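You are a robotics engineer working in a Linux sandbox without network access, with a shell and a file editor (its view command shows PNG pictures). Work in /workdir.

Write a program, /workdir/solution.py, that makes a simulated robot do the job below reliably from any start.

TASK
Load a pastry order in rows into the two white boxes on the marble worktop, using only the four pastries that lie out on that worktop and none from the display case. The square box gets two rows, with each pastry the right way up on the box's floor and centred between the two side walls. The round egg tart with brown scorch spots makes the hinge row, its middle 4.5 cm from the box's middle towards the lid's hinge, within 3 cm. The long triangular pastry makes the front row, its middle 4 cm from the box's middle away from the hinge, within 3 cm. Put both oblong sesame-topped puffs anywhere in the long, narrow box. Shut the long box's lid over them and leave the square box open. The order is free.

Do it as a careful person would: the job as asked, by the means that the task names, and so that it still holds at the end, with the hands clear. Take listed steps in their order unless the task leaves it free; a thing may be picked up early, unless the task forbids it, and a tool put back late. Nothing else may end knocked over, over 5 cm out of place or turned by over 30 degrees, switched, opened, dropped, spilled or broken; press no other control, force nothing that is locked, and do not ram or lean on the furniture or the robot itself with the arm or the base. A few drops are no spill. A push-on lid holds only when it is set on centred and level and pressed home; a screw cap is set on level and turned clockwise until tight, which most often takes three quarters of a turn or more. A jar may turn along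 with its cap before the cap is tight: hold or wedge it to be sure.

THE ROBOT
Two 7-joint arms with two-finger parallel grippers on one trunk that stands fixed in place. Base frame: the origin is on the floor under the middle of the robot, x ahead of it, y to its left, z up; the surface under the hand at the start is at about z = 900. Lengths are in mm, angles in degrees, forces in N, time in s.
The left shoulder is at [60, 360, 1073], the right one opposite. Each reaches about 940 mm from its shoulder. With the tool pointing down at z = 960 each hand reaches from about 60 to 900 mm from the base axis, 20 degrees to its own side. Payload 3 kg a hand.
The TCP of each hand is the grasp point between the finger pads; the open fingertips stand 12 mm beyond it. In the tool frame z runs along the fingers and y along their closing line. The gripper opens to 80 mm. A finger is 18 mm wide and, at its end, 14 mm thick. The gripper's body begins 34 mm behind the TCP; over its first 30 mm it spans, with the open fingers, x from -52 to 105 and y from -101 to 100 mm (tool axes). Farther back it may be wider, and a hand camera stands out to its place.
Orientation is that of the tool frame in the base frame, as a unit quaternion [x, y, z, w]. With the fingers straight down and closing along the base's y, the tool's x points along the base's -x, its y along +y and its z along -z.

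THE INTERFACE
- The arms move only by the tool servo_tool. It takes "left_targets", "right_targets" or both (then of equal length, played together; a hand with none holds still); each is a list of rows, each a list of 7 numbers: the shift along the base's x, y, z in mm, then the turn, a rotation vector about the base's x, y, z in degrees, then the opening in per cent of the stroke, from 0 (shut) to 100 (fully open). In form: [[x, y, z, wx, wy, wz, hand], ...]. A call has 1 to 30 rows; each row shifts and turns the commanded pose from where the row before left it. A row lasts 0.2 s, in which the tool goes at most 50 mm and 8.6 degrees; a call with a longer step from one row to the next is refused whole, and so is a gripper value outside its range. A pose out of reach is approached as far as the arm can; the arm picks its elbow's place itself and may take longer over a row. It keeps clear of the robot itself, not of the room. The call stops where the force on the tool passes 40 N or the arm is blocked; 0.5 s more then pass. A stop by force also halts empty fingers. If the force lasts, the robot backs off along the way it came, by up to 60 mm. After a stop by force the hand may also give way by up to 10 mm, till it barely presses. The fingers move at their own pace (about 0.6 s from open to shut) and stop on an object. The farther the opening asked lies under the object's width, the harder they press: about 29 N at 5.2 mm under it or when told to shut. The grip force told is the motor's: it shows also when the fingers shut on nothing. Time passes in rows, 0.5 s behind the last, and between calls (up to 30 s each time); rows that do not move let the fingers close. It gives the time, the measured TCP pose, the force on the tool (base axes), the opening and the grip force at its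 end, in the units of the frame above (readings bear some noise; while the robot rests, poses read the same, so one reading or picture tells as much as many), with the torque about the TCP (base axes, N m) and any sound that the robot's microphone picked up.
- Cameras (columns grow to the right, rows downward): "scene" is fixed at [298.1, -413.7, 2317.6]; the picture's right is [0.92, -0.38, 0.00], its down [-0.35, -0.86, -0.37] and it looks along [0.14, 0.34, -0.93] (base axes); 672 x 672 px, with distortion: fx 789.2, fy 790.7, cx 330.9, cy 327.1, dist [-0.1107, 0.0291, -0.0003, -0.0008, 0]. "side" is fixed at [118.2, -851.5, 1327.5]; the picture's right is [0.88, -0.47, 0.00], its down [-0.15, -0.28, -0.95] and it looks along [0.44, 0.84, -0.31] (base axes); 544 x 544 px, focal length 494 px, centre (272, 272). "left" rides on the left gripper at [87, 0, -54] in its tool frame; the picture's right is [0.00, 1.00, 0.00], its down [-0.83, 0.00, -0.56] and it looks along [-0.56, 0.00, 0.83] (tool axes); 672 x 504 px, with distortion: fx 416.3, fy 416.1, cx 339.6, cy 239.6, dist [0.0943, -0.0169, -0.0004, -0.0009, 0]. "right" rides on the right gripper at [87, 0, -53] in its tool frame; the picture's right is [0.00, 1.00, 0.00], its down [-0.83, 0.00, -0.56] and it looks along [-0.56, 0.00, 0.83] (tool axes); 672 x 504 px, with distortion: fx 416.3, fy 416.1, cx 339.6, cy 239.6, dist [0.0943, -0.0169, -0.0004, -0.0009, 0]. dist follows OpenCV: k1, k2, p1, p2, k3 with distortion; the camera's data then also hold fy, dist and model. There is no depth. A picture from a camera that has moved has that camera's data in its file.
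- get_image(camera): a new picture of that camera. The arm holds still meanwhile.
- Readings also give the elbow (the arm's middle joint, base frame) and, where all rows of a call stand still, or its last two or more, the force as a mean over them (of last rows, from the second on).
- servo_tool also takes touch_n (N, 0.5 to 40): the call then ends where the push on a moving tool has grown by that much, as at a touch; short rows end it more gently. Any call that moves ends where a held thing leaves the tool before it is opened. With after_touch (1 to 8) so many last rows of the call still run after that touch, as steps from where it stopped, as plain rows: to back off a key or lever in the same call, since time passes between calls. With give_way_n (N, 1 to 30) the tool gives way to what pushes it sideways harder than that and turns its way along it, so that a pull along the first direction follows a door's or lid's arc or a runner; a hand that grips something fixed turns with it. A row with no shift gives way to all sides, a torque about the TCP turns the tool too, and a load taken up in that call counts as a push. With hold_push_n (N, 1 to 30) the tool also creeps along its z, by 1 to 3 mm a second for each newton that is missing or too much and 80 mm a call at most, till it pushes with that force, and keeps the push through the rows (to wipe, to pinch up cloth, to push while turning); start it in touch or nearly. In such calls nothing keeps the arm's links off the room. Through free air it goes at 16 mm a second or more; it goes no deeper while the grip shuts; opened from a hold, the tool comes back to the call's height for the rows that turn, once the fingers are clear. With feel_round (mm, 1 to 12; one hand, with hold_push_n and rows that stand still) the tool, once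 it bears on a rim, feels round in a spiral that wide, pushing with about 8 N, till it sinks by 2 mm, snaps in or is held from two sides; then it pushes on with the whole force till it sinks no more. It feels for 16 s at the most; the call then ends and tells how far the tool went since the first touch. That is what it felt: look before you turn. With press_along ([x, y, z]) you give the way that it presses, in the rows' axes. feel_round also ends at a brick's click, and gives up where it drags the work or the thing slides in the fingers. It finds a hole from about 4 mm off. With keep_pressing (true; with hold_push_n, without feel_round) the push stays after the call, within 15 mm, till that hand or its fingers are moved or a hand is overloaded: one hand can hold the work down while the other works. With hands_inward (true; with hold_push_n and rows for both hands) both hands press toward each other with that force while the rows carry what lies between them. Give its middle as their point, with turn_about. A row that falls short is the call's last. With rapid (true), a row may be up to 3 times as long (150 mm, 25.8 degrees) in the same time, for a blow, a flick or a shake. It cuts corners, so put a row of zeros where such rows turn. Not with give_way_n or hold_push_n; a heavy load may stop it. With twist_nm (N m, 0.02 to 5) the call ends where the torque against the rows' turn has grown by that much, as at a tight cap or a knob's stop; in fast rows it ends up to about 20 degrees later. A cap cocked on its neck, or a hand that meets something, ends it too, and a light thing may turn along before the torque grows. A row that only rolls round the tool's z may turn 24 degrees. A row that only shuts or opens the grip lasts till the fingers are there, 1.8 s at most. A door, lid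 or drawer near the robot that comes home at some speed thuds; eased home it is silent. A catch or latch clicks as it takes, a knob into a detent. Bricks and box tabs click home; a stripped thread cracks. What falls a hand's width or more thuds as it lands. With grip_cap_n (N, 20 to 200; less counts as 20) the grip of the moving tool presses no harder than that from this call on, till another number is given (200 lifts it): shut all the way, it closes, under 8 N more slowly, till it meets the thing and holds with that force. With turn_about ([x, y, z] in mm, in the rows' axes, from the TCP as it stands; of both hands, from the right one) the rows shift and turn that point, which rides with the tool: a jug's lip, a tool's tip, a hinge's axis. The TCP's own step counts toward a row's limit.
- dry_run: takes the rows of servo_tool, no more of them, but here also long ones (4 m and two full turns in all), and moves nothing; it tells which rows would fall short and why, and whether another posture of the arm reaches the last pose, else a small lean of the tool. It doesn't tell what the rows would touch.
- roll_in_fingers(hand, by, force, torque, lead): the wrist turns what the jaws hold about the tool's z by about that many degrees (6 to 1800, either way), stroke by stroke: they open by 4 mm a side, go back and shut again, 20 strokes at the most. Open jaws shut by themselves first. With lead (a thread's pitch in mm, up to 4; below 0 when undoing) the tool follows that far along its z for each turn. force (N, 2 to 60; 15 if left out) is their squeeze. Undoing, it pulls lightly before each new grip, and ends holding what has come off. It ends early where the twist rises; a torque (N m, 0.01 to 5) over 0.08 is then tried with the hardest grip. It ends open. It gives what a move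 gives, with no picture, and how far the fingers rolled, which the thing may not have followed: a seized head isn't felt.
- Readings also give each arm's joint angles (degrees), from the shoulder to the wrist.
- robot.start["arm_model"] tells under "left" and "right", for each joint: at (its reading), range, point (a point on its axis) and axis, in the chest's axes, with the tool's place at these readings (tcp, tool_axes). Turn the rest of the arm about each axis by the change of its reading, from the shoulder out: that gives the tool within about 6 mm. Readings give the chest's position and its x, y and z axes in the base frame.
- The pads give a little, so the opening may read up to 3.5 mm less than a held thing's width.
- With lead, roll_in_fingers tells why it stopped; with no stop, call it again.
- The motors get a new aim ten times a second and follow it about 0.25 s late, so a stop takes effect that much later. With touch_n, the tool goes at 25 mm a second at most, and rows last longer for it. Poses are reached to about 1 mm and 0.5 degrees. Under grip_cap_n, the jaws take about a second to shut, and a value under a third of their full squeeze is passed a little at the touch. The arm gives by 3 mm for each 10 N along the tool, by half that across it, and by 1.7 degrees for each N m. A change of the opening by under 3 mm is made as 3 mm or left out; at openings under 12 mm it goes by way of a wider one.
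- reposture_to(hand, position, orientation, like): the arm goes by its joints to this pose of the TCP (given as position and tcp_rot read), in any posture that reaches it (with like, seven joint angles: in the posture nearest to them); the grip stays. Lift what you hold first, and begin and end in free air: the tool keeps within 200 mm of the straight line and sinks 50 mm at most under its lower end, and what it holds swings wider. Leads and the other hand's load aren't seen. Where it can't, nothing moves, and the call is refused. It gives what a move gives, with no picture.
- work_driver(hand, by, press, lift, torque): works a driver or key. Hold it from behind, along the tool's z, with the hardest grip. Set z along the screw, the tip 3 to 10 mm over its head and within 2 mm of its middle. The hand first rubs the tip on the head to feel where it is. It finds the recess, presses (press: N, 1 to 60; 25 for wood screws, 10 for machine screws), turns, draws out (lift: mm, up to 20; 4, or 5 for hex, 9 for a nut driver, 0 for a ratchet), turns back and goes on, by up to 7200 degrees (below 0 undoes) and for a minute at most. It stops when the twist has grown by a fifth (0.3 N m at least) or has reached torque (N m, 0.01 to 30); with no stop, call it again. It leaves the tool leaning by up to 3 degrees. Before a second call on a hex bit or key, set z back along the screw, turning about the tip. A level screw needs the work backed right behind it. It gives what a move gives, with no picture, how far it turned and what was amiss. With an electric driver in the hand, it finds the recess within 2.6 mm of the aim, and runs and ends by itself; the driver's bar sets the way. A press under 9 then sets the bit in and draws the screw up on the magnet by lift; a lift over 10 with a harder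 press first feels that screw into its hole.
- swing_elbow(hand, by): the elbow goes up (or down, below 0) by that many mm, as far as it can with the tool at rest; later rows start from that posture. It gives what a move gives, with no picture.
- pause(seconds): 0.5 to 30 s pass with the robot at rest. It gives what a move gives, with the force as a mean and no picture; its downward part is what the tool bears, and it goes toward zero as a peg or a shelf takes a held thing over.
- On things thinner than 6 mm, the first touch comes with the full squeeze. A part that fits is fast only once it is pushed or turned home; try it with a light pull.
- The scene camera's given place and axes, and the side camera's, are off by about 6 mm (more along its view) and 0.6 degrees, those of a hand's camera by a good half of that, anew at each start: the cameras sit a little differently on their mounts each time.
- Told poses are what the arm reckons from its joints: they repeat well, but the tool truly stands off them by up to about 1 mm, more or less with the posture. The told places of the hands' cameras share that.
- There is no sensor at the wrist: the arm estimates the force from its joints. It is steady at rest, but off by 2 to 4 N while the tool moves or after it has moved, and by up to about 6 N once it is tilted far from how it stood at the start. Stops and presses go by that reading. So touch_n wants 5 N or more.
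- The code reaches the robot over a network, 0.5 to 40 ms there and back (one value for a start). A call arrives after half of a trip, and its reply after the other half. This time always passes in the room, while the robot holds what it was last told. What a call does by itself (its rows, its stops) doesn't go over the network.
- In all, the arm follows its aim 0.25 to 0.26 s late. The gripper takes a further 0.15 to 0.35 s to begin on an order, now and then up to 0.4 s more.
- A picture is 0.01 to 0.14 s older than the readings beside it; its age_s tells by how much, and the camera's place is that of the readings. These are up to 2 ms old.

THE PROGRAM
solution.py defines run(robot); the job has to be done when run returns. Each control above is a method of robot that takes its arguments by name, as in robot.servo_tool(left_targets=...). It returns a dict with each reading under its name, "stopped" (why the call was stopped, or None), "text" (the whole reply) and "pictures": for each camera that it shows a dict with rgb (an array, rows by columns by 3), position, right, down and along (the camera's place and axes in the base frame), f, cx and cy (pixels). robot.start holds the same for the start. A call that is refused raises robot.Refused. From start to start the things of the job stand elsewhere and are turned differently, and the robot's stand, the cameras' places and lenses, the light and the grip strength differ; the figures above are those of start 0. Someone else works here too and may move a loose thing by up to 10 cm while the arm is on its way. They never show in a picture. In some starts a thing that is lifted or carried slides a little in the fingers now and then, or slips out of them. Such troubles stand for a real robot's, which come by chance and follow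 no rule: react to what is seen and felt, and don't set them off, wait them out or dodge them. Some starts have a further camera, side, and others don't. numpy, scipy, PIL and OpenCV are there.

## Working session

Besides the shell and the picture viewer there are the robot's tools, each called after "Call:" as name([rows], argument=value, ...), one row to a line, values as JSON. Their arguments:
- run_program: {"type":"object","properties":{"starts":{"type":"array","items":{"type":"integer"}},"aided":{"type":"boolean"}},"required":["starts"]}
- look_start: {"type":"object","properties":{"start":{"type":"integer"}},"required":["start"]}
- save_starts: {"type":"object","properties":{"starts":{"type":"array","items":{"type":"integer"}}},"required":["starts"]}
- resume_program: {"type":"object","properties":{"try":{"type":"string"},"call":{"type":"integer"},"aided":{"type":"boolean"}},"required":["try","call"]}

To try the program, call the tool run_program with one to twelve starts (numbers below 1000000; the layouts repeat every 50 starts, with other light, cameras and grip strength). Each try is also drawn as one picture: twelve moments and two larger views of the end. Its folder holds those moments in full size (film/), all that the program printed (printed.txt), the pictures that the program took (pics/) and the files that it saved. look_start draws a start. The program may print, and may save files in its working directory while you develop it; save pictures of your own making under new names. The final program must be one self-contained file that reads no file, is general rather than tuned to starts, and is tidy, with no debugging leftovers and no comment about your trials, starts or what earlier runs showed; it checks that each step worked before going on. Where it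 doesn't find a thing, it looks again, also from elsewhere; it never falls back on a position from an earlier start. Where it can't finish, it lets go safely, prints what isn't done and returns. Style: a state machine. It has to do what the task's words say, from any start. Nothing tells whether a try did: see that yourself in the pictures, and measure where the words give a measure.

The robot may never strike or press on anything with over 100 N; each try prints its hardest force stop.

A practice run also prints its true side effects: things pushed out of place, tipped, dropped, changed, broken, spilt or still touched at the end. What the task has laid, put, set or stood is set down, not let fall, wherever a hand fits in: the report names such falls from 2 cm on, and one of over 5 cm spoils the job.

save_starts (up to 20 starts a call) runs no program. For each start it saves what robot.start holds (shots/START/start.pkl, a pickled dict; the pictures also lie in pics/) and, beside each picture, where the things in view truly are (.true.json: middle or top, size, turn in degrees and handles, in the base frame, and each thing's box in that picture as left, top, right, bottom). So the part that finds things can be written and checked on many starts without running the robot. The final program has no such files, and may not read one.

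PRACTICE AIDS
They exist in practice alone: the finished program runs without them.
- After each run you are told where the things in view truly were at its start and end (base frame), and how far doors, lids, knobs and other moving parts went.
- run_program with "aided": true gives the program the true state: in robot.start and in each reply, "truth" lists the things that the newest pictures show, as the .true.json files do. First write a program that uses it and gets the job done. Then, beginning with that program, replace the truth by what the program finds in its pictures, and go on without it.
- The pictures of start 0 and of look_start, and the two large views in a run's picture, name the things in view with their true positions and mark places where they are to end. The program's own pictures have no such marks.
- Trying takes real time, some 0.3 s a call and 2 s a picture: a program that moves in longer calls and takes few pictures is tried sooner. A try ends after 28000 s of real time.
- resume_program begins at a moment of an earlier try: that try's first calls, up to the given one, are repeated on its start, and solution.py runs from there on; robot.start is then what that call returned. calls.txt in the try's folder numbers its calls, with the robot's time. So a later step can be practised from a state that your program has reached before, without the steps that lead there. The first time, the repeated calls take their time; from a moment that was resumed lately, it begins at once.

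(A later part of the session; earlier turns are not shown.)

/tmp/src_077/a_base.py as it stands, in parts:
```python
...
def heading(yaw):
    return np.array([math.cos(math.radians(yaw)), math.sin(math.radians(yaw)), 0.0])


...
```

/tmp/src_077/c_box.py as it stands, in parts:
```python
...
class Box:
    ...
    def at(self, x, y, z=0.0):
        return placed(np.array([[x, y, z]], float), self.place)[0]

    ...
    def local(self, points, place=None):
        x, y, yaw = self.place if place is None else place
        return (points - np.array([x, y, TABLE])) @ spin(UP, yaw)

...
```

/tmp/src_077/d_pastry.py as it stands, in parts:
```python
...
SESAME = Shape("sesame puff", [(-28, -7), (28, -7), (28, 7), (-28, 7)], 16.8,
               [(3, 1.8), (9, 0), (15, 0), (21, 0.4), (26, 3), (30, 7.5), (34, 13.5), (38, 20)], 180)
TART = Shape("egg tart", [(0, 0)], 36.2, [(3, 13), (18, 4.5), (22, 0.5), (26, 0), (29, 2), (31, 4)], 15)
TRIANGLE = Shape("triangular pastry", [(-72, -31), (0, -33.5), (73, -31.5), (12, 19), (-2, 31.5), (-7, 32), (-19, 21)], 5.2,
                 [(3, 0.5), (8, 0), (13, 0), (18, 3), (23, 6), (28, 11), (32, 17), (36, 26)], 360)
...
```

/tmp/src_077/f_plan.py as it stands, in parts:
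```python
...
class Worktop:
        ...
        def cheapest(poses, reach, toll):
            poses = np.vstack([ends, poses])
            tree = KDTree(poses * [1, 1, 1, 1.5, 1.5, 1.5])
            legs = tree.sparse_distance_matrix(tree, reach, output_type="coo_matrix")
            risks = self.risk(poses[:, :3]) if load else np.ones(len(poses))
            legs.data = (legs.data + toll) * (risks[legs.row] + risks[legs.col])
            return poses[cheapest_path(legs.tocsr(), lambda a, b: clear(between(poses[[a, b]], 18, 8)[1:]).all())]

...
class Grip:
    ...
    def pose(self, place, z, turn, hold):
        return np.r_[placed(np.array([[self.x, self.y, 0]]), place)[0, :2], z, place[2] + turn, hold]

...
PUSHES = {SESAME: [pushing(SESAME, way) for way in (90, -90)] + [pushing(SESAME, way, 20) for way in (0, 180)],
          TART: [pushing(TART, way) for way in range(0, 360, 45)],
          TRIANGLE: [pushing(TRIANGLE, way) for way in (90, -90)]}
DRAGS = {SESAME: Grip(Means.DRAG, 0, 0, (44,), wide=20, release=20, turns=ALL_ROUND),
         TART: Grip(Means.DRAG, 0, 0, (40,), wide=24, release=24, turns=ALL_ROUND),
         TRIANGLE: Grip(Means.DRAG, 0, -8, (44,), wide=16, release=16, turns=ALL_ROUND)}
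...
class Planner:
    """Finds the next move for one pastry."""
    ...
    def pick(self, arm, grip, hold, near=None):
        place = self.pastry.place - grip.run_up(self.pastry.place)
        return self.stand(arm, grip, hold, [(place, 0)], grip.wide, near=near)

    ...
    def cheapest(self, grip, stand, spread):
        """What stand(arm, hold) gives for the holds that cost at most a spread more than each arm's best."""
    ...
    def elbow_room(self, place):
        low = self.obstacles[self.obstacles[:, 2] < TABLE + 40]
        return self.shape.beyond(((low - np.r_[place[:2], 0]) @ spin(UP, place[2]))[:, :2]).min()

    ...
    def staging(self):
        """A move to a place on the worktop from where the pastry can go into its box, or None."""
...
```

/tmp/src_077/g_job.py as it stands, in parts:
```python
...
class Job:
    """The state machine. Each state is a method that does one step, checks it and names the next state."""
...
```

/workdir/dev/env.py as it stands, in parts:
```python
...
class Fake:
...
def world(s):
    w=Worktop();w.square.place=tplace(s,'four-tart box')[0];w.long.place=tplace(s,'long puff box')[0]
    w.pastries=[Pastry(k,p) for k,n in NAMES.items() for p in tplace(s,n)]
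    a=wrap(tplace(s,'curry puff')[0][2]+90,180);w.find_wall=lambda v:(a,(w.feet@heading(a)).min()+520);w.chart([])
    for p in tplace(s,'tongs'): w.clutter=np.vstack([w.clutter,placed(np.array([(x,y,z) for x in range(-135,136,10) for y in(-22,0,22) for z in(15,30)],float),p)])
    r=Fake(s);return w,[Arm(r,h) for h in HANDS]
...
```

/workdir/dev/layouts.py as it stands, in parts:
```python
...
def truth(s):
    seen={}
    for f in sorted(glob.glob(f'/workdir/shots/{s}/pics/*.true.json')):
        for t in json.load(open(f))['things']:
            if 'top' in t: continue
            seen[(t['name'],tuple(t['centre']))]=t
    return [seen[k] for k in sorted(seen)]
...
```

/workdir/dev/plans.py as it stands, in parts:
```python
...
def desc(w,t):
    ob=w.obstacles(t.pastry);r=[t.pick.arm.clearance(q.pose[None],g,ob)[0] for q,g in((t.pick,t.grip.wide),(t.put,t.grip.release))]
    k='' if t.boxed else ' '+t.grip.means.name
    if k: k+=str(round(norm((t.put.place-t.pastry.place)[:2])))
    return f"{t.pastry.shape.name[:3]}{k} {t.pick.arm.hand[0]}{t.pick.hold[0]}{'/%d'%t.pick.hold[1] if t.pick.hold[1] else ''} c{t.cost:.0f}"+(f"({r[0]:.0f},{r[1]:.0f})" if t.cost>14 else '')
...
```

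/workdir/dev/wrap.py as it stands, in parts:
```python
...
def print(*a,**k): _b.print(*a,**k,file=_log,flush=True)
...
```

```bash
cd /workdir; cat src/a_base.py src/c_box.py src/e_arm.py
```

```text
"""Load a pastry order into two boxes and shut the long one.

Lengths are in mm, angles in degrees, forces in N; places are in the robot's base frame.
"""
import itertools
import math
from collections import Counter
from contextlib import suppress
from dataclasses import dataclass
from enum import Enum, auto
from functools import cache, cached_property, lru_cache, partial

import cv2
import numpy as np
from scipy.sparse.csgraph import dijkstra
from scipy.spatial import KDTree
from scipy.spatial.transform import Rotation

HANDS = ("left", "right")
TABLE, FLOOR = 900.0, 4.0
UP = np.array([0.0, 0.0, 1.0])


class Trouble(Exception):
    """A step did not work out."""


# ---------------------------------------------------------------- geometry

def heading(yaw):
    return np.array([math.cos(math.radians(yaw)), math.sin(math.radians(yaw)), 0.0])


def bearing(vector):
    return math.degrees(math.atan2(vector[1], vector[0]))


def wrap(angle, period=360.0):
    return (angle + period / 2) % period - period / 2


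def norm(vectors):
    return np.linalg.norm(vectors, axis=-1)


def spin(axis, angles):
    """Rotation matrices about a unit axis, one for each angle."""
    x, y, z = axis
    k = np.array([[0, -z, y], [z, 0, -x], [-y, x, 0]], float)
    a = np.radians(angles)[..., None, None]
    return np.eye(3) + np.sin(a) * k + (1 - np.cos(a)) * (k @ k)


def placed(points, places):
    """Points of a thing that stands on the worktop, for each of its places (x, y, yaw)."""
    places = np.asarray(places, float)
    origin = places[..., None, :3] * [1, 1, 0] + TABLE * UP
    return points @ spin(UP, -places[..., 2]) + origin


def level_grid(low, high, pitch, z):
    """Rows of points between two corners, at a height over the worktop."""
    xs, ys = np.meshgrid(np.arange(low[0], high[0], pitch), np.arange(low[1], high[1], pitch))
    return np.dstack([xs, ys, np.full(xs.shape, TABLE + z)])


def dotted(corners, spacing):
    """Evenly spaced points along a polyline, and its direction at each of them."""
    points, directions = [], []
    corners = np.asarray(corners, float)
    for a, b in zip(corners, corners[1:]):
        count = max(1, round(norm(b - a) / spacing))
        points += [a + (b - a) * (i + 0.5) / count for i in range(count)]
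        directions += [(b - a) / norm(b - a)] * count
    return np.array(points), np.array(directions)


def best_of(score, rows):
    """The parameter row that a score rates highest."""
    return rows[np.concatenate([score(rows[i:i + 400]) for i in range(0, len(rows), 400)]).argmax()]


def climb(score, start, steps, levels):
    """Local maximum of a score that rates many parameter rows at once, by ever finer steps."""
    best, steps = np.array(start, float), np.array(steps, float)
    moves = np.array(list(itertools.product((0, -1, 1), repeat=len(best))))
    for _ in range(levels):
        for _ in range(12):
            values = score(best + moves * steps)
            winner = int(values.argmax())
            best = best + moves[winner] * steps
            if winner == 0:
                break
        steps /= 2
    return best, float(values[winner])


def cheapest_path(costs, passable):
    """The nodes of the cheapest path from node 0 to node 1, if any. Legs are tested only as they are needed."""
    passable = cache(passable)
    for _ in range(1200):
        totals, after = dijkstra(costs, indices=1, return_predecessors=True)
        if totals[0] == np.inf:
            break
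        path = [0]
        while path[-1] != 1:
            path.append(after[path[-1]])
        blocked = next((leg for leg in sorted(zip(path, path[1:]), key=min) if not passable(*leg)), None)
        if not blocked:
            return path
        costs[blocked] = costs[blocked[::-1]] = np.inf
    return []


# ---------------------------------------------------------------- boxes

DRAW = 33.0


class Box:
    """A card box with a hinged lid. In its own frame x runs along the hinge and y towards it."""

    def __init__(self, name, length, depth, height, lid):
        self.name, self.lid = name, lid
        self.half_length, self.half_depth, self.height = length / 2, depth / 2, height
        self.hinge = np.array([0, depth / 2, height + 1.0])
        self.place = None

    def at(self, x, y, z=0.0):
        return placed(np.array([[x, y, z]], float), self.place)[0]

    def drawn(self, way):
        """The box's place once it has been drawn one way, given in its own frame."""
        return np.r_[self.at(*np.multiply(way, DRAW))[:2], self.place[2]]

    def local(self, points, place=None):
        x, y, yaw = self.place if place is None else place
        return (points - np.array([x, y, TABLE])) @ spin(UP, yaw)

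    def panels(self, lid):
        """The four walls, the lid and its tuck flap, each as a corner and two sides."""
        x, y = np.array([self.half_length, 0, 0]), np.array([0, self.half_depth, 0])
        feet = [-x - y, x - y, x + y, y - x, -x - y]
        walls = [(a, b - a, UP * self.height) for a, b in zip(feet, feet[1:])]
        out, inward = np.array([[0, -1, 0], [0, 0, -1]]) @ spin((1, 0, 0), lid)
        wide, narrow, depth = x + [4, 0, 0], x - [5, 0, 0], 2 * self.half_depth
        return walls + [(self.hinge - wide, 2 * wide, out * (depth + 4.5)),
                        (self.hinge - narrow + out * (depth - 3), 2 * narrow, inward * 20)]

    def skin(self, panels):
        """Points all over the panels, closer together along their edges."""
        points = []
        for corner, a, b in panels:
            points += [dotted([corner, corner + b, corner + a + b, corner + a], 6)[0], corner + b, corner + a + b]
            points += list(dotted([corner, corner + a], 12)[0][:, None] + dotted([0 * b, b], 12)[0])
        return placed(np.vstack(points), self.place)

    def covers(self, points, margin):
        """Which of the points lie over the box's floor, widened by a margin."""
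        return (abs(self.local(points)[..., :2]) < np.add([self.half_length, self.half_depth], margin)).all(-1)

    def hides(self, points, eye, place=None, lid=None):
        """Which of the points the box hides from the eye."""
        points, eye = self.local(points, place), self.local(eye, place)
        rays, hidden = eye - points, np.zeros(len(points), bool)
        for corner, a, b in self.panels(self.lid if lid is None else lid):
            normal = np.cross(a, b)
            t = (corner - points) @ normal / (rays @ normal + 1e-9)
            hit = points + rays * t[:, None] - corner
            inside = (abs(hit @ a / (a @ a) - 0.5) < 0.5) & (abs(hit @ b / (b @ b) - 0.5) < 0.5)
            hidden |= inside & (t * norm(rays) > 3) & (t < 1)
        return hidden

    def wire(self, lid, spacing):
        """Points on the box's edges, their directions, and how surely each shows in a picture."""
        lines = []
        for i, (o, a, b) in enumerate(self.panels(lid)):
            lines += [([o, o + b, o + a + b, o + a], 1.0)] if i > 3 else [([o + b, o + a + b], 1.0), ([o + a, o, o + b], 0.3)]
        parts = [(*dotted(line, spacing), weight) for line, weight in lines]
        return (np.vstack([p for p, _, _ in parts]), np.vstack([d for _, d, _ in parts]),
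                np.concatenate([[w] * len(p) for p, _, w in parts]))

    def rater(self, views, place, lid, blur, others):
        """A function that tells, from 0 to 1, how well places near this one match the views."""
        points, ways, weights = self.wire(lid, 5 + 2 * blur)
        world = placed(points, place)
        masks, count = [], 0.04 * len(views) * weights.sum()
        for view in views:
            seen = view.shows(view.free, world) & ~view.shows(view.baked, world)
            for hidden in [self.hides(world, view.eye, place, lid)] + [o.hides(world, view.eye) for o in others]:
                seen &= ~hidden
            count += weights[seen].sum()
            masks.append(seen & view.shows(view.pale, world))

        def rate(places):
            total = np.zeros(len(places))
            for view, seen in zip(views, masks):
                if seen.any():
                    _, across, along = view.edge(placed(points[seen], places), ways[seen] @ spin(UP, -places[:, 2]), blur)
                    total += edge_worth(across, along) @ weights[seen]
            return total / count
        return rate

    def fit(self, views, near, others=(), blurs=(4.0, 2.0, 0.8), pull=0.0):
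        """The best matching place near a given one, which may pull on it, and its rating."""
        place = near
        for blur in blurs:
            rate = self.rater(views, place, self.lid, blur, others)
            place, rating = climb(lambda places: rate(places) - pull * norm((places - near) * [1, 1, 2]) ** 2,
                                  place, np.array([0.8, 0.8, 0.4]) * blur, 3)
        return place, rating

    def raised_lid(self, views, others):
        """The angle at which the edges of the open lid match the views best."""
        return max(range(60, 118, 2), key=lambda lid: self.rater(views, self.place, lid, 2.0, others)(self.place[None])[0])

    def lowered_lid(self, views):
        """The angle at which the views agree on the lid's print, or None if they do not show it."""
        prints = []
        for view in views:
            red, _, blue = view.tint
            prints.append((soften(red - blue, 6) - soften(red - blue, 18)) * view.free)
        shares = np.array(list(itertools.product(np.linspace(0.03, 0.97, 50), repeat=2)))
        matches = []
        for angle in range(-6, 70):
            corner, *sides = self.panels(angle)[4]
            points = placed(corner + shares @ sides, self.place)
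            seen = [sample(image, view.pixel(points)) for image, view in zip(prints, views)]
            matches.append((np.mean([a @ b / (norm(a) * norm(b) + 1) for a, b in itertools.combinations(seen, 2)]), angle))
        match, angle = max(matches)
        return max(angle, 0) if match > 0.4 else None

    def search(self, views, low, high, others=(), pitch=3.0):
        """The best matching place between two corners of the worktop, and its rating."""
        rim = level_grid(low, high, pitch, self.height)
        slopes = [np.array(view.edge(rim, heading(0), 1.5)[1:], np.float32) for view in views]
        crosses = [np.array(view.edge(rim, heading(90), 1.5)[1:], np.float32) for view in views]
        seen = [view.shows(view.free & view.pale, rim) for view in views]
        count = np.sum([view.shows(view.free, rim) for view in views], axis=0, dtype=np.float32) + 0.7

        def lines(yaw, half_length, half_apart):
            cos, sin, _ = heading(yaw).astype(np.float32)
            worth = sum(edge_worth(*(a * cos + b * sin)) * s for a, b, s in zip(slopes, crosses, seen)) / count
            size = math.ceil(math.hypot(half_length, half_apart) / pitch) + 2
            u, v = np.moveaxis((np.dstack(np.meshgrid(*[np.arange(-size, size + 1)] * 2)) * pitch) @ [[cos, -sin], [sin, cos]], -1, 0)
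            kernel = np.float32((abs(u) < half_length) * np.exp(-((abs(v) - half_apart) / 3.5) ** 2))
            return [cv2.filter2D(worth, -1, kernel * half / kernel.sum()) for half in (v > 0, v < 0)]

        peaks, vacant = [], ~np.any([other.covers(rim, self.half_depth - 15) for other in others], axis=0)
        for yaw in range(0, 180, 4):
            sides = lines(yaw, self.half_length, self.half_depth) + lines(yaw + 90, self.half_depth, self.half_length)
            match = np.sqrt(np.maximum(sides, 0)).sum(0) * vacant
            rows, columns = np.nonzero((match == cv2.dilate(match, np.ones((9, 9)))) & (match > 0.6 * match.max()))
            peaks += [(match[r, c], *rim[r, c, :2], yaw) for r, c in zip(rows, columns)]
        starts = []
        for _, *place in sorted(peaks, reverse=True)[:300]:
            if len(starts) < 12 and all(math.dist(place[:2], s[:2]) > 12 or abs(wrap(place[2] - s[2], 180)) > 9 for s in starts):
                starts.append(place)
        fits = [(np.add(start, [0, 0, turn]), 0.0) for start in starts for turn in (0, 180)]
        for blur in (2.0, 0.8):
            fits = [self.fit(views, place, others, (blur,)) for place, _ in fits]
        return max(fits, key=lambda fit: fit[1], default=(None, 0.0))


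def floor_at(place, boxes):
    """The level on which a thing at this place lies."""
    return TABLE + FLOOR * any(box.covers(np.r_[place[:2], TABLE], 0) for box in boxes)


def edge_worth(across, along):
    """From 0 to 1: how much a change in brightness looks like an edge along the expected line."""
    step = np.maximum(abs(across) - 1.5 * abs(along) - 0.01, 0)
    return step / (step + 0.08)


# ---------------------------------------------------------------- arms

# A pose is (x, y, z, yaw, pitch, roll). With the last three at 0 the fingers point down and the
# camera is on the robot's side; yaw is not wrapped, so it also tells which way the wrist is wound.
OPEN, TOUCH, BRISK, GENTLE = 80.0, 7.0, 90.0, 35.0
CAMERA, GAZE = np.array([87.0, 0.0, -54.0]), np.array([-0.56, 0.0, 0.83])
# Blocks as (x0, x1, y0, y1, z0, z1) in the tool frame, mirrored in y; the fingers' y counts from the pad.
FINGER_BLOCKS = np.array([(-9, 9, 0, 15, -7, 11), (-10, 10, 4, 21, -16, -6), (-10, 10, 10, 26, -36, -15)], float)
HAND_BLOCKS = np.array([(-17, 17, -102, 102, -60, -34), (-23, 23, -102, 102, -108, -55), (-52, 0, -17, 17, -84, -44),
                        (-44, 44, -30, 30, -160, -108)], float)
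HAND_RODS = (((93, 0, -63), (92, 0, -63), 20), ((20, 0, -96), (85, 0, -68), 8), ((0, 0, -140), (0, 0, -260), 46))


def tool_axes(poses):
    poses = np.asarray(poses, float)
    return spin(UP, poses[..., 3]) @ np.diag([-1.0, 1, -1]) @ spin((0, 1, 0), poses[..., 4]) @ spin((1, 0, 0), poses[..., 5])


def shifted(pose, shift):
    return pose + np.r_[shift, 0, 0, 0]


def at_height(pose, z):
    return np.r_[pose[:2], z, pose[3:]]


def between(poses, step, turn):
    """The poses, with more put in so that none is more than a step or a turn from the next."""
    dense = [poses[0]]
    for a, b in zip(poses, poses[1:]):
        count = max(1, math.ceil(max(norm((b - a)[:3]) / step, abs(b - a)[3:].sum() / turn)))
        dense += list(np.linspace(a, b, count + 1)[1:])
    return np.array(dense)


def rod_distance(points, a, b):
    offset, rod = points - a, b - a
    share = np.clip((offset * rod).sum(-1) / (rod * rod).sum(-1), 0, 1)
    return norm(offset - share[..., None] * rod)


def eased(stopped):
    """Whether a move was stopped because the grip eased; only a look tells whether the load has gone."""
    return "left the tool" in (stopped or "")


class Arm:
    """One arm: its kinematics and bulk, its moves and its camera."""

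    def __init__(self, robot, hand):
        self.robot, self.hand, self.side = robot, hand, 1 if hand == "left" else -1
        model, chest = robot.start["arm_model"][hand], np.array(robot.start["chest axes"])
        origin = np.array(robot.start["chest position"])
        self.rest, self.limits = np.array(model["at"]), np.array(model["range"])
        self.pivots, self.axles = np.array(model["point"]) @ chest + origin, np.array(model["axis"]) @ chest
        self.axles /= norm(self.axles)[:, None]
        self.rest_tcp = np.array(model["tcp"]) @ chest + origin
        self.rest_axes = Rotation.from_matrix((np.array(model["tool_axes"]) @ chest).T).as_matrix()
        self.shoulder = self.pivots[0]
        self.rods = HAND_RODS + (((0, 0, -130), (0, 64 * self.side, -130), 32),)
        self.mount, self.may_swivel = np.zeros((2, 3)), False
        self.note(robot.start)
        self.aim, self.asked = self.pose, min(self.gap, OPEN)

    def winding(self, pose):
        """By how many half turns the pose has the wrist wound from the middle of its range."""
        return (pose[3] - bearing(pose[:3] - self.shoulder) - self.side * self.limits[6].mean()) / 180

    def wound(self, pose):
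        """The pose with its yaw taken into the range that the wrist can turn through."""
        return pose - np.array([0, 0, 0, 360, 0, 0]) * round(self.winding(pose) / 2)

    def lookout(self, angle, from_behind=False):
        """A pose high over the worktop, so many degrees outward from straight ahead of the shoulder."""
        radius, rise, turn, pitch = (640, 430, 180, 20) if from_behind else (410, 460, 0, 13)
        spot = self.shoulder + radius * heading(self.side * angle)
        return self.wound(np.r_[spot[:2], TABLE + rise, self.side * angle + turn, pitch, 0])

    def chain(self, joints):
        turn, shift = np.tile(np.eye(3), (len(joints), 1, 1)), np.zeros((len(joints), 3))
        pivots, axles = [], []
        for j, (pivot, axle) in enumerate(zip(self.pivots, self.axles)):
            pivots.append(turn @ pivot + shift)
            axles.append(turn @ axle)
            turn = turn @ spin(axle, joints[:, j] - self.rest[j])
            shift = pivots[-1] - turn @ pivot
        return turn @ self.rest_tcp + shift, turn @ self.rest_axes, np.stack(pivots, 1), np.stack(axles, 1)

    def solve(self, poses):
        """Joint angles with the elbow up for each pose, and whether they reach it with room to spare."""
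        out = poses[:, :3] - self.shoulder
        azimuth, goal = np.degrees(np.arctan2(out[:, 1], out[:, 0])), tool_axes(poses)
        joints = np.tile([0.0, 20, 0, 95, 0, 100, 0], (len(poses), 1))
        joints[:, 0], joints[:, 6] = -self.side * azimuth, self.side * (poses[:, 3] - azimuth)
        locked = np.full(len(poses), 2)
        for i in range(24 if self.may_swivel else 14):
            if i == 14:  # Where the wrist cannot wind far enough, the elbow swivels aside instead.
                wrist = np.clip(joints[:, 6], *(self.limits[6] + [6, -6]))
                locked[wrist != joints[:, 6]], joints[:, 6] = 6, wrist
            tcp, axes, pivots, axles = self.chain(joints)
            error = np.hstack([(poses[:, :3] - tcp) / 300, np.cross(axes, goal, axis=1).sum(2) / 2])
            effect = np.dstack([np.cross(axles, tcp[:, None] - pivots) / 300, axles])
            effect[np.arange(len(poses)), locked] = 0
            step = (effect @ np.linalg.solve(effect.transpose(0, 2, 1) @ effect + 1e-3 * np.eye(6), error[..., None]))[..., 0]
            joints += np.degrees(step / np.maximum(1, abs(step).max(1, keepdims=True) / 0.5))
        spare = np.minimum(joints - self.limits[:, 0], self.limits[:, 1] - joints).min(1)
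        return joints, (norm(error) < 0.003) & (spare > 4) & (joints[:, 3] > 40) & (abs(joints[:, 2]) < 75)

    def clearance(self, poses, gap, obstacles, load=None):
        """Least distance of the hand, wrist, forearm and load from the obstacle points, for each pose."""
        joints, reached = self.solve(poses)
        _, axes, pivots, axles = self.chain(joints)
        blocks = np.vstack([FINGER_BLOCKS + np.array([0, 0, 1, 1, 0, 0]) * gap / 2, HAND_BLOCKS]).astype(np.float32)
        corners = np.array([[(x, side * y, z) for side in (-1, 1) for x, y, z in itertools.product(*block.reshape(3, 2))]
                            for block in blocks])
        room = np.full(len(poses), -99.0)
        for i in np.flatnonzero(reached):
            tcp, up = poses[i, :3], axes[i, 2]
            points = obstacles - tcp
            near = (points[:, 2] > -100) & (norm(points[:, :2]) < 150 + np.maximum(points[:, 2], 0))
            points = (points[near] @ axes[i]).astype(np.float32)
            tips, *others = tcp[2] - TABLE + np.r_[(corners @ up).min(1), np.dot(HAND_RODS[0][0], up) - HAND_RODS[0][2]]
            least = min(4 * tips + 10, *others)  # The fingertips alone may skim the worktop.
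            if len(points):
                x, y, z = points[:, :1], abs(points[:, 1:2]), points[:, 2:]
                over = [np.maximum(blocks[:, 2 * k] - v, v - blocks[:, 2 * k + 1]) for k, v in enumerate((x, y, z))]
                deepest = np.maximum.reduce(over).min()
                least = min(least, deepest if deepest < 0 else np.sqrt(sum(np.maximum(o, 0) ** 2 for o in over).min()))
                wrist, back = (pivots[i, 5] - tcp) @ axes[i], axles[i, 4] @ axes[i]
                back = back * np.sign(axles[i, 4] @ (pivots[i, 3] - pivots[i, 5]))
                aside = self.side * np.cross(wrist, UP) / norm(wrist[:2])
                rods = self.rods + (() if points[:, 2].min() > -110 else (
                    (wrist * UP, wrist, 52), (wrist, wrist + 80 * aside, 59),
                    (wrist + 88 * aside, wrist + 80 * aside + 150 * back, 48),
                    (wrist + 45 * aside + 180 * back, wrist + 300 * back, 62)))
                for a, b, radius in rods:
                    least = min(least, rod_distance(points, np.float32(a), np.float32(b)).min() - radius)
                if load is not None:
                    least = min(least, load.distance(points))
            room[i] = min(least, 30)
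        return room

    def note(self, reply):
        self.gap, self.squeeze = reply[self.hand + "_finger_gap"], reply[self.hand + "_grasp_force"]
        self.support = reply[self.hand + "_ft_force"][2]
        self.tcp = np.array(reply[self.hand + "_position"], float)
        self.axes = Rotation.from_quat(reply[self.hand + "_tcp_rot"]).as_matrix()
        yaw, pitch, roll = Rotation.from_matrix(self.axes @ np.diag([-1.0, 1, -1])).as_euler("ZYX", degrees=True)
        about = bearing(self.tcp - self.shoulder) + self.side * reply[self.hand + "_joint angles"][6]
        self.pose = np.r_[self.tcp, about + wrap(yaw - about), pitch, -roll]

    def servo(self, rows, **options):
        rows = [[*map(float, row), float(self.asked / OPEN * 100)] for row in rows]
        reply = self.robot.servo_tool(**{self.hand + "_targets": rows}, **options)
        self.note(reply)
        return reply["stopped"]

    def follow(self, goal, speed, touch=None):
        """Go straight to a pose. Gives the reason if a force stopped the hand on the way."""
        for _ in range(8):
            poses = between([self.aim, goal], speed * 0.2, min(8.0, speed / 15))
            axes = Rotation.from_matrix(tool_axes(poses))
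            rows = np.hstack([np.diff(poses[:, :3], axis=0), (axes[1:] * axes[:-1].inv()).as_rotvec(degrees=True)])
            calls = (self.servo(rows[i:i + 30], **({"touch_n": touch} if touch else {})) for i in range(0, len(rows), 30))
            stopped = next(filter(None, calls), None)
            off = self.pose - goal
            self.aim = self.pose if stopped or norm(off[:3]) > 2 or norm(off[3:]) > 1.5 else goal
            if not eased(stopped):
                break
        return stopped

    def go(self, goal, speed):
        stopped = self.follow(goal, speed)
        if not stopped and self.aim is not goal:
            stopped = self.follow(goal, speed / 2)
        if stopped or norm(self.pose - goal) > 6:
            raise Trouble(f"the {self.hand} hand did not get there: {stopped or 'out of reach'}")

    def lower(self, goal, speed, touch=TOUCH):
        """Go to a pose, stopping at a touch. Tells whether the hand got there."""
        self.follow(goal, speed, touch)
        return norm(self.tcp - goal[:3]) < 4

    def wedge(self, gap):
        """Rise, set the jaws to a gap and ease them down the pastry's sides. Tells whether they got back down.

        This presses soft food much less than closing the jaws on it does.
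        """
        z = self.aim[2]
        self.go(shifted(self.aim, 27 * UP), GENTLE)
        self.jaws(gap)
        self.asked += 1.0  # Too small a change to move the jaws; it keeps them from clamping once they touch.
        free = self.support
        for _ in range(25):
            if self.tcp[2] < z + 0.8 or self.aim[2] < z - 3 or self.support - free > 15:
                break
            self.step_down(min(2.5, self.tcp[2] - z))
        self.wait(0.5)
        return self.tcp[2] < z + 3.5

    def bear_down(self, force, depth):
        """Go down in tiny steps till the fingertips bear on something with a force. Tells whether they do."""
        readings = []
        for _ in range(round(depth / 0.7)):
            self.step_down(0.7)
            readings.append(self.support)
            if self.support - np.percentile(readings, 40) > force:
                self.wait(0.6)
                if self.support - np.percentile(readings, 40) > force:
                    return True
        return False

    def step_down(self, step):
        stopped = self.servo([(0, 0, -step, 0, 0, 0)])
        self.aim = self.pose if stopped else shifted(self.aim, -step * UP)

    def swing(self, *poses):
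        """Go through poses in free air by the joints, which keeps the elbow up."""
        for pose, joints in zip(poses, self.solve(np.array(poses))[0]):
            for _ in range(4):
                reply = self.robot.reposture_to(hand=self.hand, position=pose[:3].tolist(), like=joints.tolist(),
                                                orientation=Rotation.from_matrix(tool_axes(pose)).as_quat().tolist())
                self.note(reply)
                if not eased(reply["stopped"]):
                    break
            self.aim = self.pose
            if norm(self.pose - pose) > 15:
                raise Trouble(f"the {self.hand} arm was held up")
        self.wait(0.6)
        self.aim = self.pose

    def glide(self, goal, obstacles, load=None):
        """Swing along the straight line to a pose. The joints move in arcs, so the pieces are short where room is scarce."""
        poses = between([self.aim, goal], 150, 90)
        for _ in range(3):
            joints, middles = self.solve(poses)[0], (poses[1:] + poses[:-1]) / 2
            tcp, axes, _, _ = self.chain((joints[1:] + joints[:-1]) / 2)
            stray = norm(tcp - middles[:, :3]) + 100 * norm(axes - tool_axes(middles)).max(1)
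            room = [self.clearance(np.linspace(a, b, 7), self.gap, obstacles, load).min() for a, b in zip(poses, poses[1:])]
            split = np.flatnonzero(stray > np.maximum(room, 5) / 4)
            poses = np.insert(poses, split + 1, middles[split], axis=0)
        self.swing(*poses[1:])

    def jaws(self, gap):
        if gap != self.asked:
            self.asked = gap
            self.servo([np.zeros(6)])
            self.wait(1.0)

    def wait(self, seconds):
        self.note(self.robot.pause(seconds=seconds))

    def pinch(self):
        """The force between the jaws, as a mean of the noisy readings."""
        total = self.squeeze
        for _ in range(4):
            self.wait(0.5)
            total += self.squeeze
        return total / 5

    def holds(self):
        return self.squeeze > 0.9 or self.pinch() > 0.33

    def look(self):
        picture = self.robot.get_image(camera=self.hand)["pictures"][self.hand]
        return View(picture, self.tcp, self.axes, self.gap, self.mount)

    def pan(self, poses):
        """Views from poses high over the worktop; the hand then goes back to rest."""
        views = []
        for pose in poses:
            self.swing(pose)
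            views.append(self.look())
        self.swing(self.lookout(45))
        return views
```

```bash
cd /workdir; cat src/d_pastry.py; ls runs/077_start215 runs/077_start215/film; cat dev/mk; cat dev/sub.py
```

```text
# ---------------------------------------------------------------- pastries

class Shape:
    """A kind of pastry: a rounded polygon from above, drawn in by some mm at each height."""

    SPAN, SCALE = 130, 3

    def __init__(self, name, corners, rounding, profile, symmetry):
        self.name, self.corners, self.rounding, self.symmetry = name, corners, rounding, symmetry
        self.levels, self.insets = np.array(profile, float).T
        core = np.zeros((2 * self.SPAN * self.SCALE,) * 2, np.uint8)
        cv2.fillPoly(core, [np.round(np.add(corners, self.SPAN) * self.SCALE).astype(np.int32)], 1)
        inside, outside = (cv2.distanceTransform(m, cv2.DIST_L2, cv2.DIST_MASK_PRECISE) for m in (core, 1 - core))
        self.nearness = self.SPAN + rounding + (np.maximum(inside - 1, 0) - outside) / self.SCALE
        rim = outlines((self.nearness > self.SPAN).astype(np.uint8))[0]
        self.outline = rim[::3 * self.SCALE, 0] / self.SCALE - self.SPAN
        self.girth = norm(self.outline - np.roll(self.outline, 1, axis=0)).sum()
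        self.size = np.array([*np.ptp(self.outline, axis=0), self.levels[-1]])
        self.skin = np.vstack([np.c_[ring, np.full(len(ring), z)] for z, inset in profile for ring in
                               [outlines((self.nearness > self.SPAN + inset).astype(np.uint8))[0][::7 * self.SCALE, 0]
                                / self.SCALE - self.SPAN]])

    @cached_property
    def upturned(self):
        """The shape of the same pastry when it lies on its top."""
        profile = np.c_[self.size[2] + 1 - self.levels, self.insets][::-1]
        return Shape(self.name, np.multiply(self.corners, [-1, 1]), self.rounding, profile, self.symmetry)

    def beyond(self, points):
        """How far points (x, y) in the pastry's frame lie outside its outline."""
        return self.SPAN - sample(self.nearness, (points + self.SPAN) * self.SCALE)

    def distance(self, points):
        """Roughly how far points (x, y, z) in the pastry's frame lie outside it."""
        z, half = points[..., 2], self.size[2] / 2
        return np.maximum(self.beyond(points[..., :2]) + np.interp(z, self.levels, self.insets), abs(z - half) - half)

    def misses(self, eye, rays, origins, axes):
        """By how much each ray passes the pastry, for each of its poses; below 0 it goes through."""
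        eyes, rays = (eye - origins)[:, None] @ axes, rays @ axes
        reach = (self.levels - eyes[..., 2:]) / np.minimum(rays[..., 2:], -1e-3)
        points = eyes[..., None, :2] + rays[..., None, :2] * reach[..., None]
        return (self.beyond(points) + self.insets).min(-1)


SESAME = Shape("sesame puff", [(-28, -7), (28, -7), (28, 7), (-28, 7)], 16.8,
               [(3, 1.8), (9, 0), (15, 0), (21, 0.4), (26, 3), (30, 7.5), (34, 13.5), (38, 20)], 180)
TART = Shape("egg tart", [(0, 0)], 36.2, [(3, 13), (18, 4.5), (22, 0.5), (26, 0), (29, 2), (31, 4)], 15)
TRIANGLE = Shape("triangular pastry", [(-72, -31), (0, -33.5), (73, -31.5), (12, 19), (-2, 31.5), (-7, 32), (-19, 21)], 5.2,
                 [(3, 0.5), (8, 0), (13, 0), (18, 3), (23, 6), (28, 11), (32, 17), (36, 26)], 360)
SESAME_ON_EDGE = Shape("sesame puff", [(-30, -3.5), (30, -3.5), (30, 3.5), (-30, 3.5)], 14.8,
                       [(3, 6), (9, 3), (16, 0.5), (24, 0), (32, 0.5), (39, 3), (44, 6), (47, 11)], 180)


class Silhouette:
    """The outline of a golden patch in a view, as rays, less the parts where something covers it."""

    def __init__(self, view, contour, boxes, level=TABLE + 18):
        pixels = contour[::max(1, len(contour) // 90), 0].astype(float)
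        spots = view.ground(pixels, level)
        runs = (np.roll(spots, 2, axis=0) - np.roll(spots, -2, axis=0)) / 4
        clear = np.ones(len(pixels), bool)
        for step in ((4, 0), (-4, 0), (0, 4), (0, -4)):
            clear &= sample(view.free, pixels + step) > 0
            for box in boxes:
                clear &= ~box.hides(view.ground(pixels + step, level), view.eye)
        self.eye, self.spots, self.lengths = view.eye, spots, norm(runs[clear])
        self.rays = spots[clear] - view.eye
        # The far side is only the horizon of the pastry's top, so it tells less about its place.
        outward = spots[clear] - spots.mean(0)
        slant = np.maximum((outward * self.rays).sum(1) / (norm(outward) * (view.eye[2] - level) + 1), 0)
        self.blur = 1.3 + 1.5 * norm(spots.mean(0) - view.eye) / view.focal[0] + 1.5 * np.minimum(slant, 3)
        normals = np.cross(runs[clear], UP)[:, :2]
        self.weight = normals.T / ((self.lengths + 0.01) * self.blur ** 4) @ normals + 1e-3 * np.eye(2)
        self.floor = floor_at(spots.mean(0), boxes)
        self.area = cv2.contourArea(spots[:, :2].astype(np.float32))

    def rate(self, shape, origins, axes, slack=1.0):
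        """For each pose, the share of the shape's outline that this one follows."""
        miss, blur = shape.misses(self.eye, self.rays, origins, axes), self.blur * slack
        worth = 1.5 * np.exp(-(miss / blur) ** 2 / 2) - np.where(miss > 3 * blur, 0.15 * (miss < 30), 0.5)
        return worth @ self.lengths / shape.girth

    def fit(self, shape, near=None, within=np.inf):
        """The place (x, y, yaw) on the worktop at which the shape matches best, and its rating."""
        def rate(places, slack):
            return self.rate(shape, places * [1, 1, 0] + self.floor * UP, spin(UP, places[:, 2]), slack)

        spots = level_grid(self.spots.min(0), self.spots.max(0), 9, 0).reshape(-1, 3) * [1, 1, 0]
        if near is not None:
            spots = spots[norm((spots - near)[:, :2]) < within]
        if len(spots) == 0 or len(self.rays) < 10:
            return None, 0.0
        seeds = spots + np.arange(0, shape.symmetry, 15)[:, None, None] * UP
        starts = [best_of(lambda p: rate(p, 3), np.vstack(seeds[i:i + 4])) for i in range(0, len(seeds), 4)]
        place, _ = max((climb(lambda p: rate(p, 2), start, [3, 3, 5], 2) for start in [*starts, near] if start is not None),
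                       key=lambda fit: fit[1])
        return climb(lambda p: rate(p, 1), place, [1, 1, 1.5], 4)


def silhouettes(view, boxes):
    found = [Silhouette(view, contour, boxes) for contour in outlines(view.baked) if len(contour) > 40]
    return [s for s in found if 700 < s.area < 25000 and np.ptp(s.spots, axis=0).max() < 320]


class Pastry:
    """A pastry of some shape; its form is that shape as it lies, which a fall may change."""

    def __init__(self, shape, place):
        self.shape = self.form = shape
        self.forms = [shape, shape.upturned] + [SESAME_ON_EDGE] * (shape is SESAME)
        self.failures, self.oversize, self.set_down = [], 0, False
        self.expect(place)

    def expect(self, place):
        self.place, self.weight = place, np.zeros((2, 2))

    def see(self, place, weight):
        """Take in a sighting; earlier ones still count if they agree with it."""
        shift = (place - self.place)[:2]
        self.weight = weight + 0.7 * self.weight * (norm(shift) < 8)
        turn = 0 if self.shape is TART else wrap(place[2] - self.place[2], self.shape.symmetry)
        self.place = self.place + np.r_[np.linalg.solve(self.weight, weight @ shift), turn]

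    @property
    def misturned(self):
        """Whether it lies on its top although it has to be packed the right way up."""
        return self.form is not self.shape and self.shape is not SESAME

    @property
    def foot(self):
        return np.r_[self.place[:2], TABLE]

    @property
    def skin(self):
        return placed(self.form.skin, self.place)


def find_pastries(views, boxes, wanted):
    """The wanted pastries that the views agree on; views agree only on what lies on the worktop."""
    sightings = [(shape, *s.fit(shape), s.weight) for view in views for s in silhouettes(view, boxes)
                 for shape in dict.fromkeys(wanted)]
    sightings = sorted((s for s in sightings if s[2] > 0.3), key=lambda s: s[2])
    rated = []
    for shape, place, rating, _ in sightings:
        same = [(p, r, w) for s, p, r, w in sightings if s is shape and math.dist(p[:2], place[:2]) < 15]
        if rating > (0.5 if len(same) > 1 else 0.7):
            pastry = Pastry(shape, place)
            for other, _, weight in same:
                pastry.see(other, weight)
            rated.append((rating + sum(r ** 3 for _, r, _ in same), pastry))
    found, wanted = [], list(wanted)
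    for _, pastry in sorted(rated, key=lambda r: -r[0]):
        if pastry.shape in wanted and all(norm((p.skin - pastry.foot)[:, :2]).min() > 15
                                          and norm(p.foot - pastry.foot) > 35 for p in found):
            wanted.remove(pastry.shape)
            found.append(pastry)
    return found


runs/077_start215:
calls.txt
film
film.png
pics
printed.txt
solution.py

runs/077_start215/film:
00_0s.png
01_23s.png
02_52s.png
03_108s.png
04_135s.png
05_187s.png
06_232s.png
07_289s.png
08_358s.png
09_469s.png
10_579s.png
11_750s.png
#!/bin/sh
# usage: dev/mk ["python overrides"]  -> solution.py with dev wrapper ; dev/mk final -> clean
cd /workdir
if [ "$1" = final ]; then cat src/*.py > solution.py; else cat src/*.py dev/wrap.py > solution.py; printf 'QUICK=USE_TRUTH=False\nEXTRA_LOOKS=FALLEN=()\n%s\n' "$1" >> solution.py; fi
python dev/lint.py; cd /tmp && python -c "exec(open('/workdir/solution.py').read())" && echo built
def sub(f,a,b):
    f='/workdir/'+f
    s=open(f).read();assert s.count(a)==1,(f,s.count(a),a);open(f,'w').write(s.replace(a,b,1))
def cut(f,a,b,new):
    s=open('/workdir/'+f).read();i=s.index(a);j=s.index(b,i);open('/workdir/'+f,'w').write(s[:i]+new+s[j:])
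```

```bash
cd /workdir; cat > dev/t_215.py <<'E'
exec(open('dev/plans.py').read().split("if __name__")[0])
w,arms=world(15);job=Job(Fake(15));job.top=w
for t in truth(15): print(t['name'],np.round(t['centre']),t.get('yaw'),t.get('size'))
print('ahead',w.ahead,'wall',(w.clutter@heading(w.ahead)).max())
w.square.place=np.array([601,249,-12.]);w.long.place=np.array([638,-6,96.]);w.long.lid=0
for q,x in zip([q for q in w.pastries if q.shape is SESAME],(-37,37)): q.place=np.r_[w.long.at(x,0)[:2],w.long.place[2]+90]
q=[q for q in w.pastries if q.shape is TRIANGLE][0];q.place=np.r_[591,208,-12.]
p=[q for q in w.pastries if q.shape is TART][0];p.place=np.array([707,397,0.])
print('local',w.square.local(p.foot))
for sw in (False,True):
  for a in job.arms: a.may_swivel=sw
  pl=Planner(w,job.arms,p)
  print('puts',len(pl.puts),'room',pl.elbow_room(p.place))
  for grip in [pl.grip,*PUSHES[TART],DRAGS[TART]]:
    P=pl.cheapest(grip,lambda arm,hold:pl.pick(arm,grip,hold),1)
    print(grip.means.name,grip.turns[0],[(k.arm.hand,k.hold,round(k.cost,1),round(k.pose[3])) for k in P[:3]])
  t=time.time();m=pl.staging();print(m and desc(w,m),time.time()-t)
E
export OMP_NUM_THREADS=1 OPENBLAS_NUM_THREADS=1; python dev/t_215.py
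```

```text
curry puff [432. 372. 918.] -94.0 [155.0, 76.0, 36.0]
four-tart box [608. 282. 925.] -12.0 [180.0, 180.0, 50.0]
four-tart box lid [ 636.  410. 1038.] None None
long puff box [638.  -6. 926.] 96.0 [190.0, 100.0, 52.0]
long puff box lid [ 581.  -13. 1008.] None None
portuguese egg tart [649. 440. 915.] 10.0 [72.0, 72.0, 31.0]
sesame pork puff [ 412. -177.  919.] 138.0 [88.0, 48.0, 38.0]
sesame pork puff [ 543. -154.  919.] 155.0 [91.0, 47.0, 39.0]
tongs [ 544. -307.  915.] -4.0 [269.0, 45.0, 30.0]
ahead -4.0 wall 871.9982614794293
local [ 72.91 166.8    0.  ]
puts 12 room 40.611916
LIFT 0 []
PUSH 0 []
PUSH 45 []
PUSH 90 []
PUSH 135 []
PUSH 180 []
PUSH 225 []
PUSH 270 [('left', (33, 0), np.float64(6.5), 90), ('left', (42, 0), np.float64(7.5), 90), ('left', (-33, 0), np.float64(8.5), -90)]
PUSH 315 []
DRAG 0 []
None 14.881877660751343
puts 14 room 40.611916
LIFT 0 []
PUSH 0 []
PUSH 45 []
PUSH 90 []
PUSH 135 []
PUSH 180 []
PUSH 225 []
PUSH 270 [('left', (33, 0), np.float64(6.5), 90), ('left', (42, 0), np.float64(7.5), 90), ('left', (-33, 0), np.float64(8.5), -90)]
PUSH 315 []
DRAG 0 []
None 19.200735807418823
```

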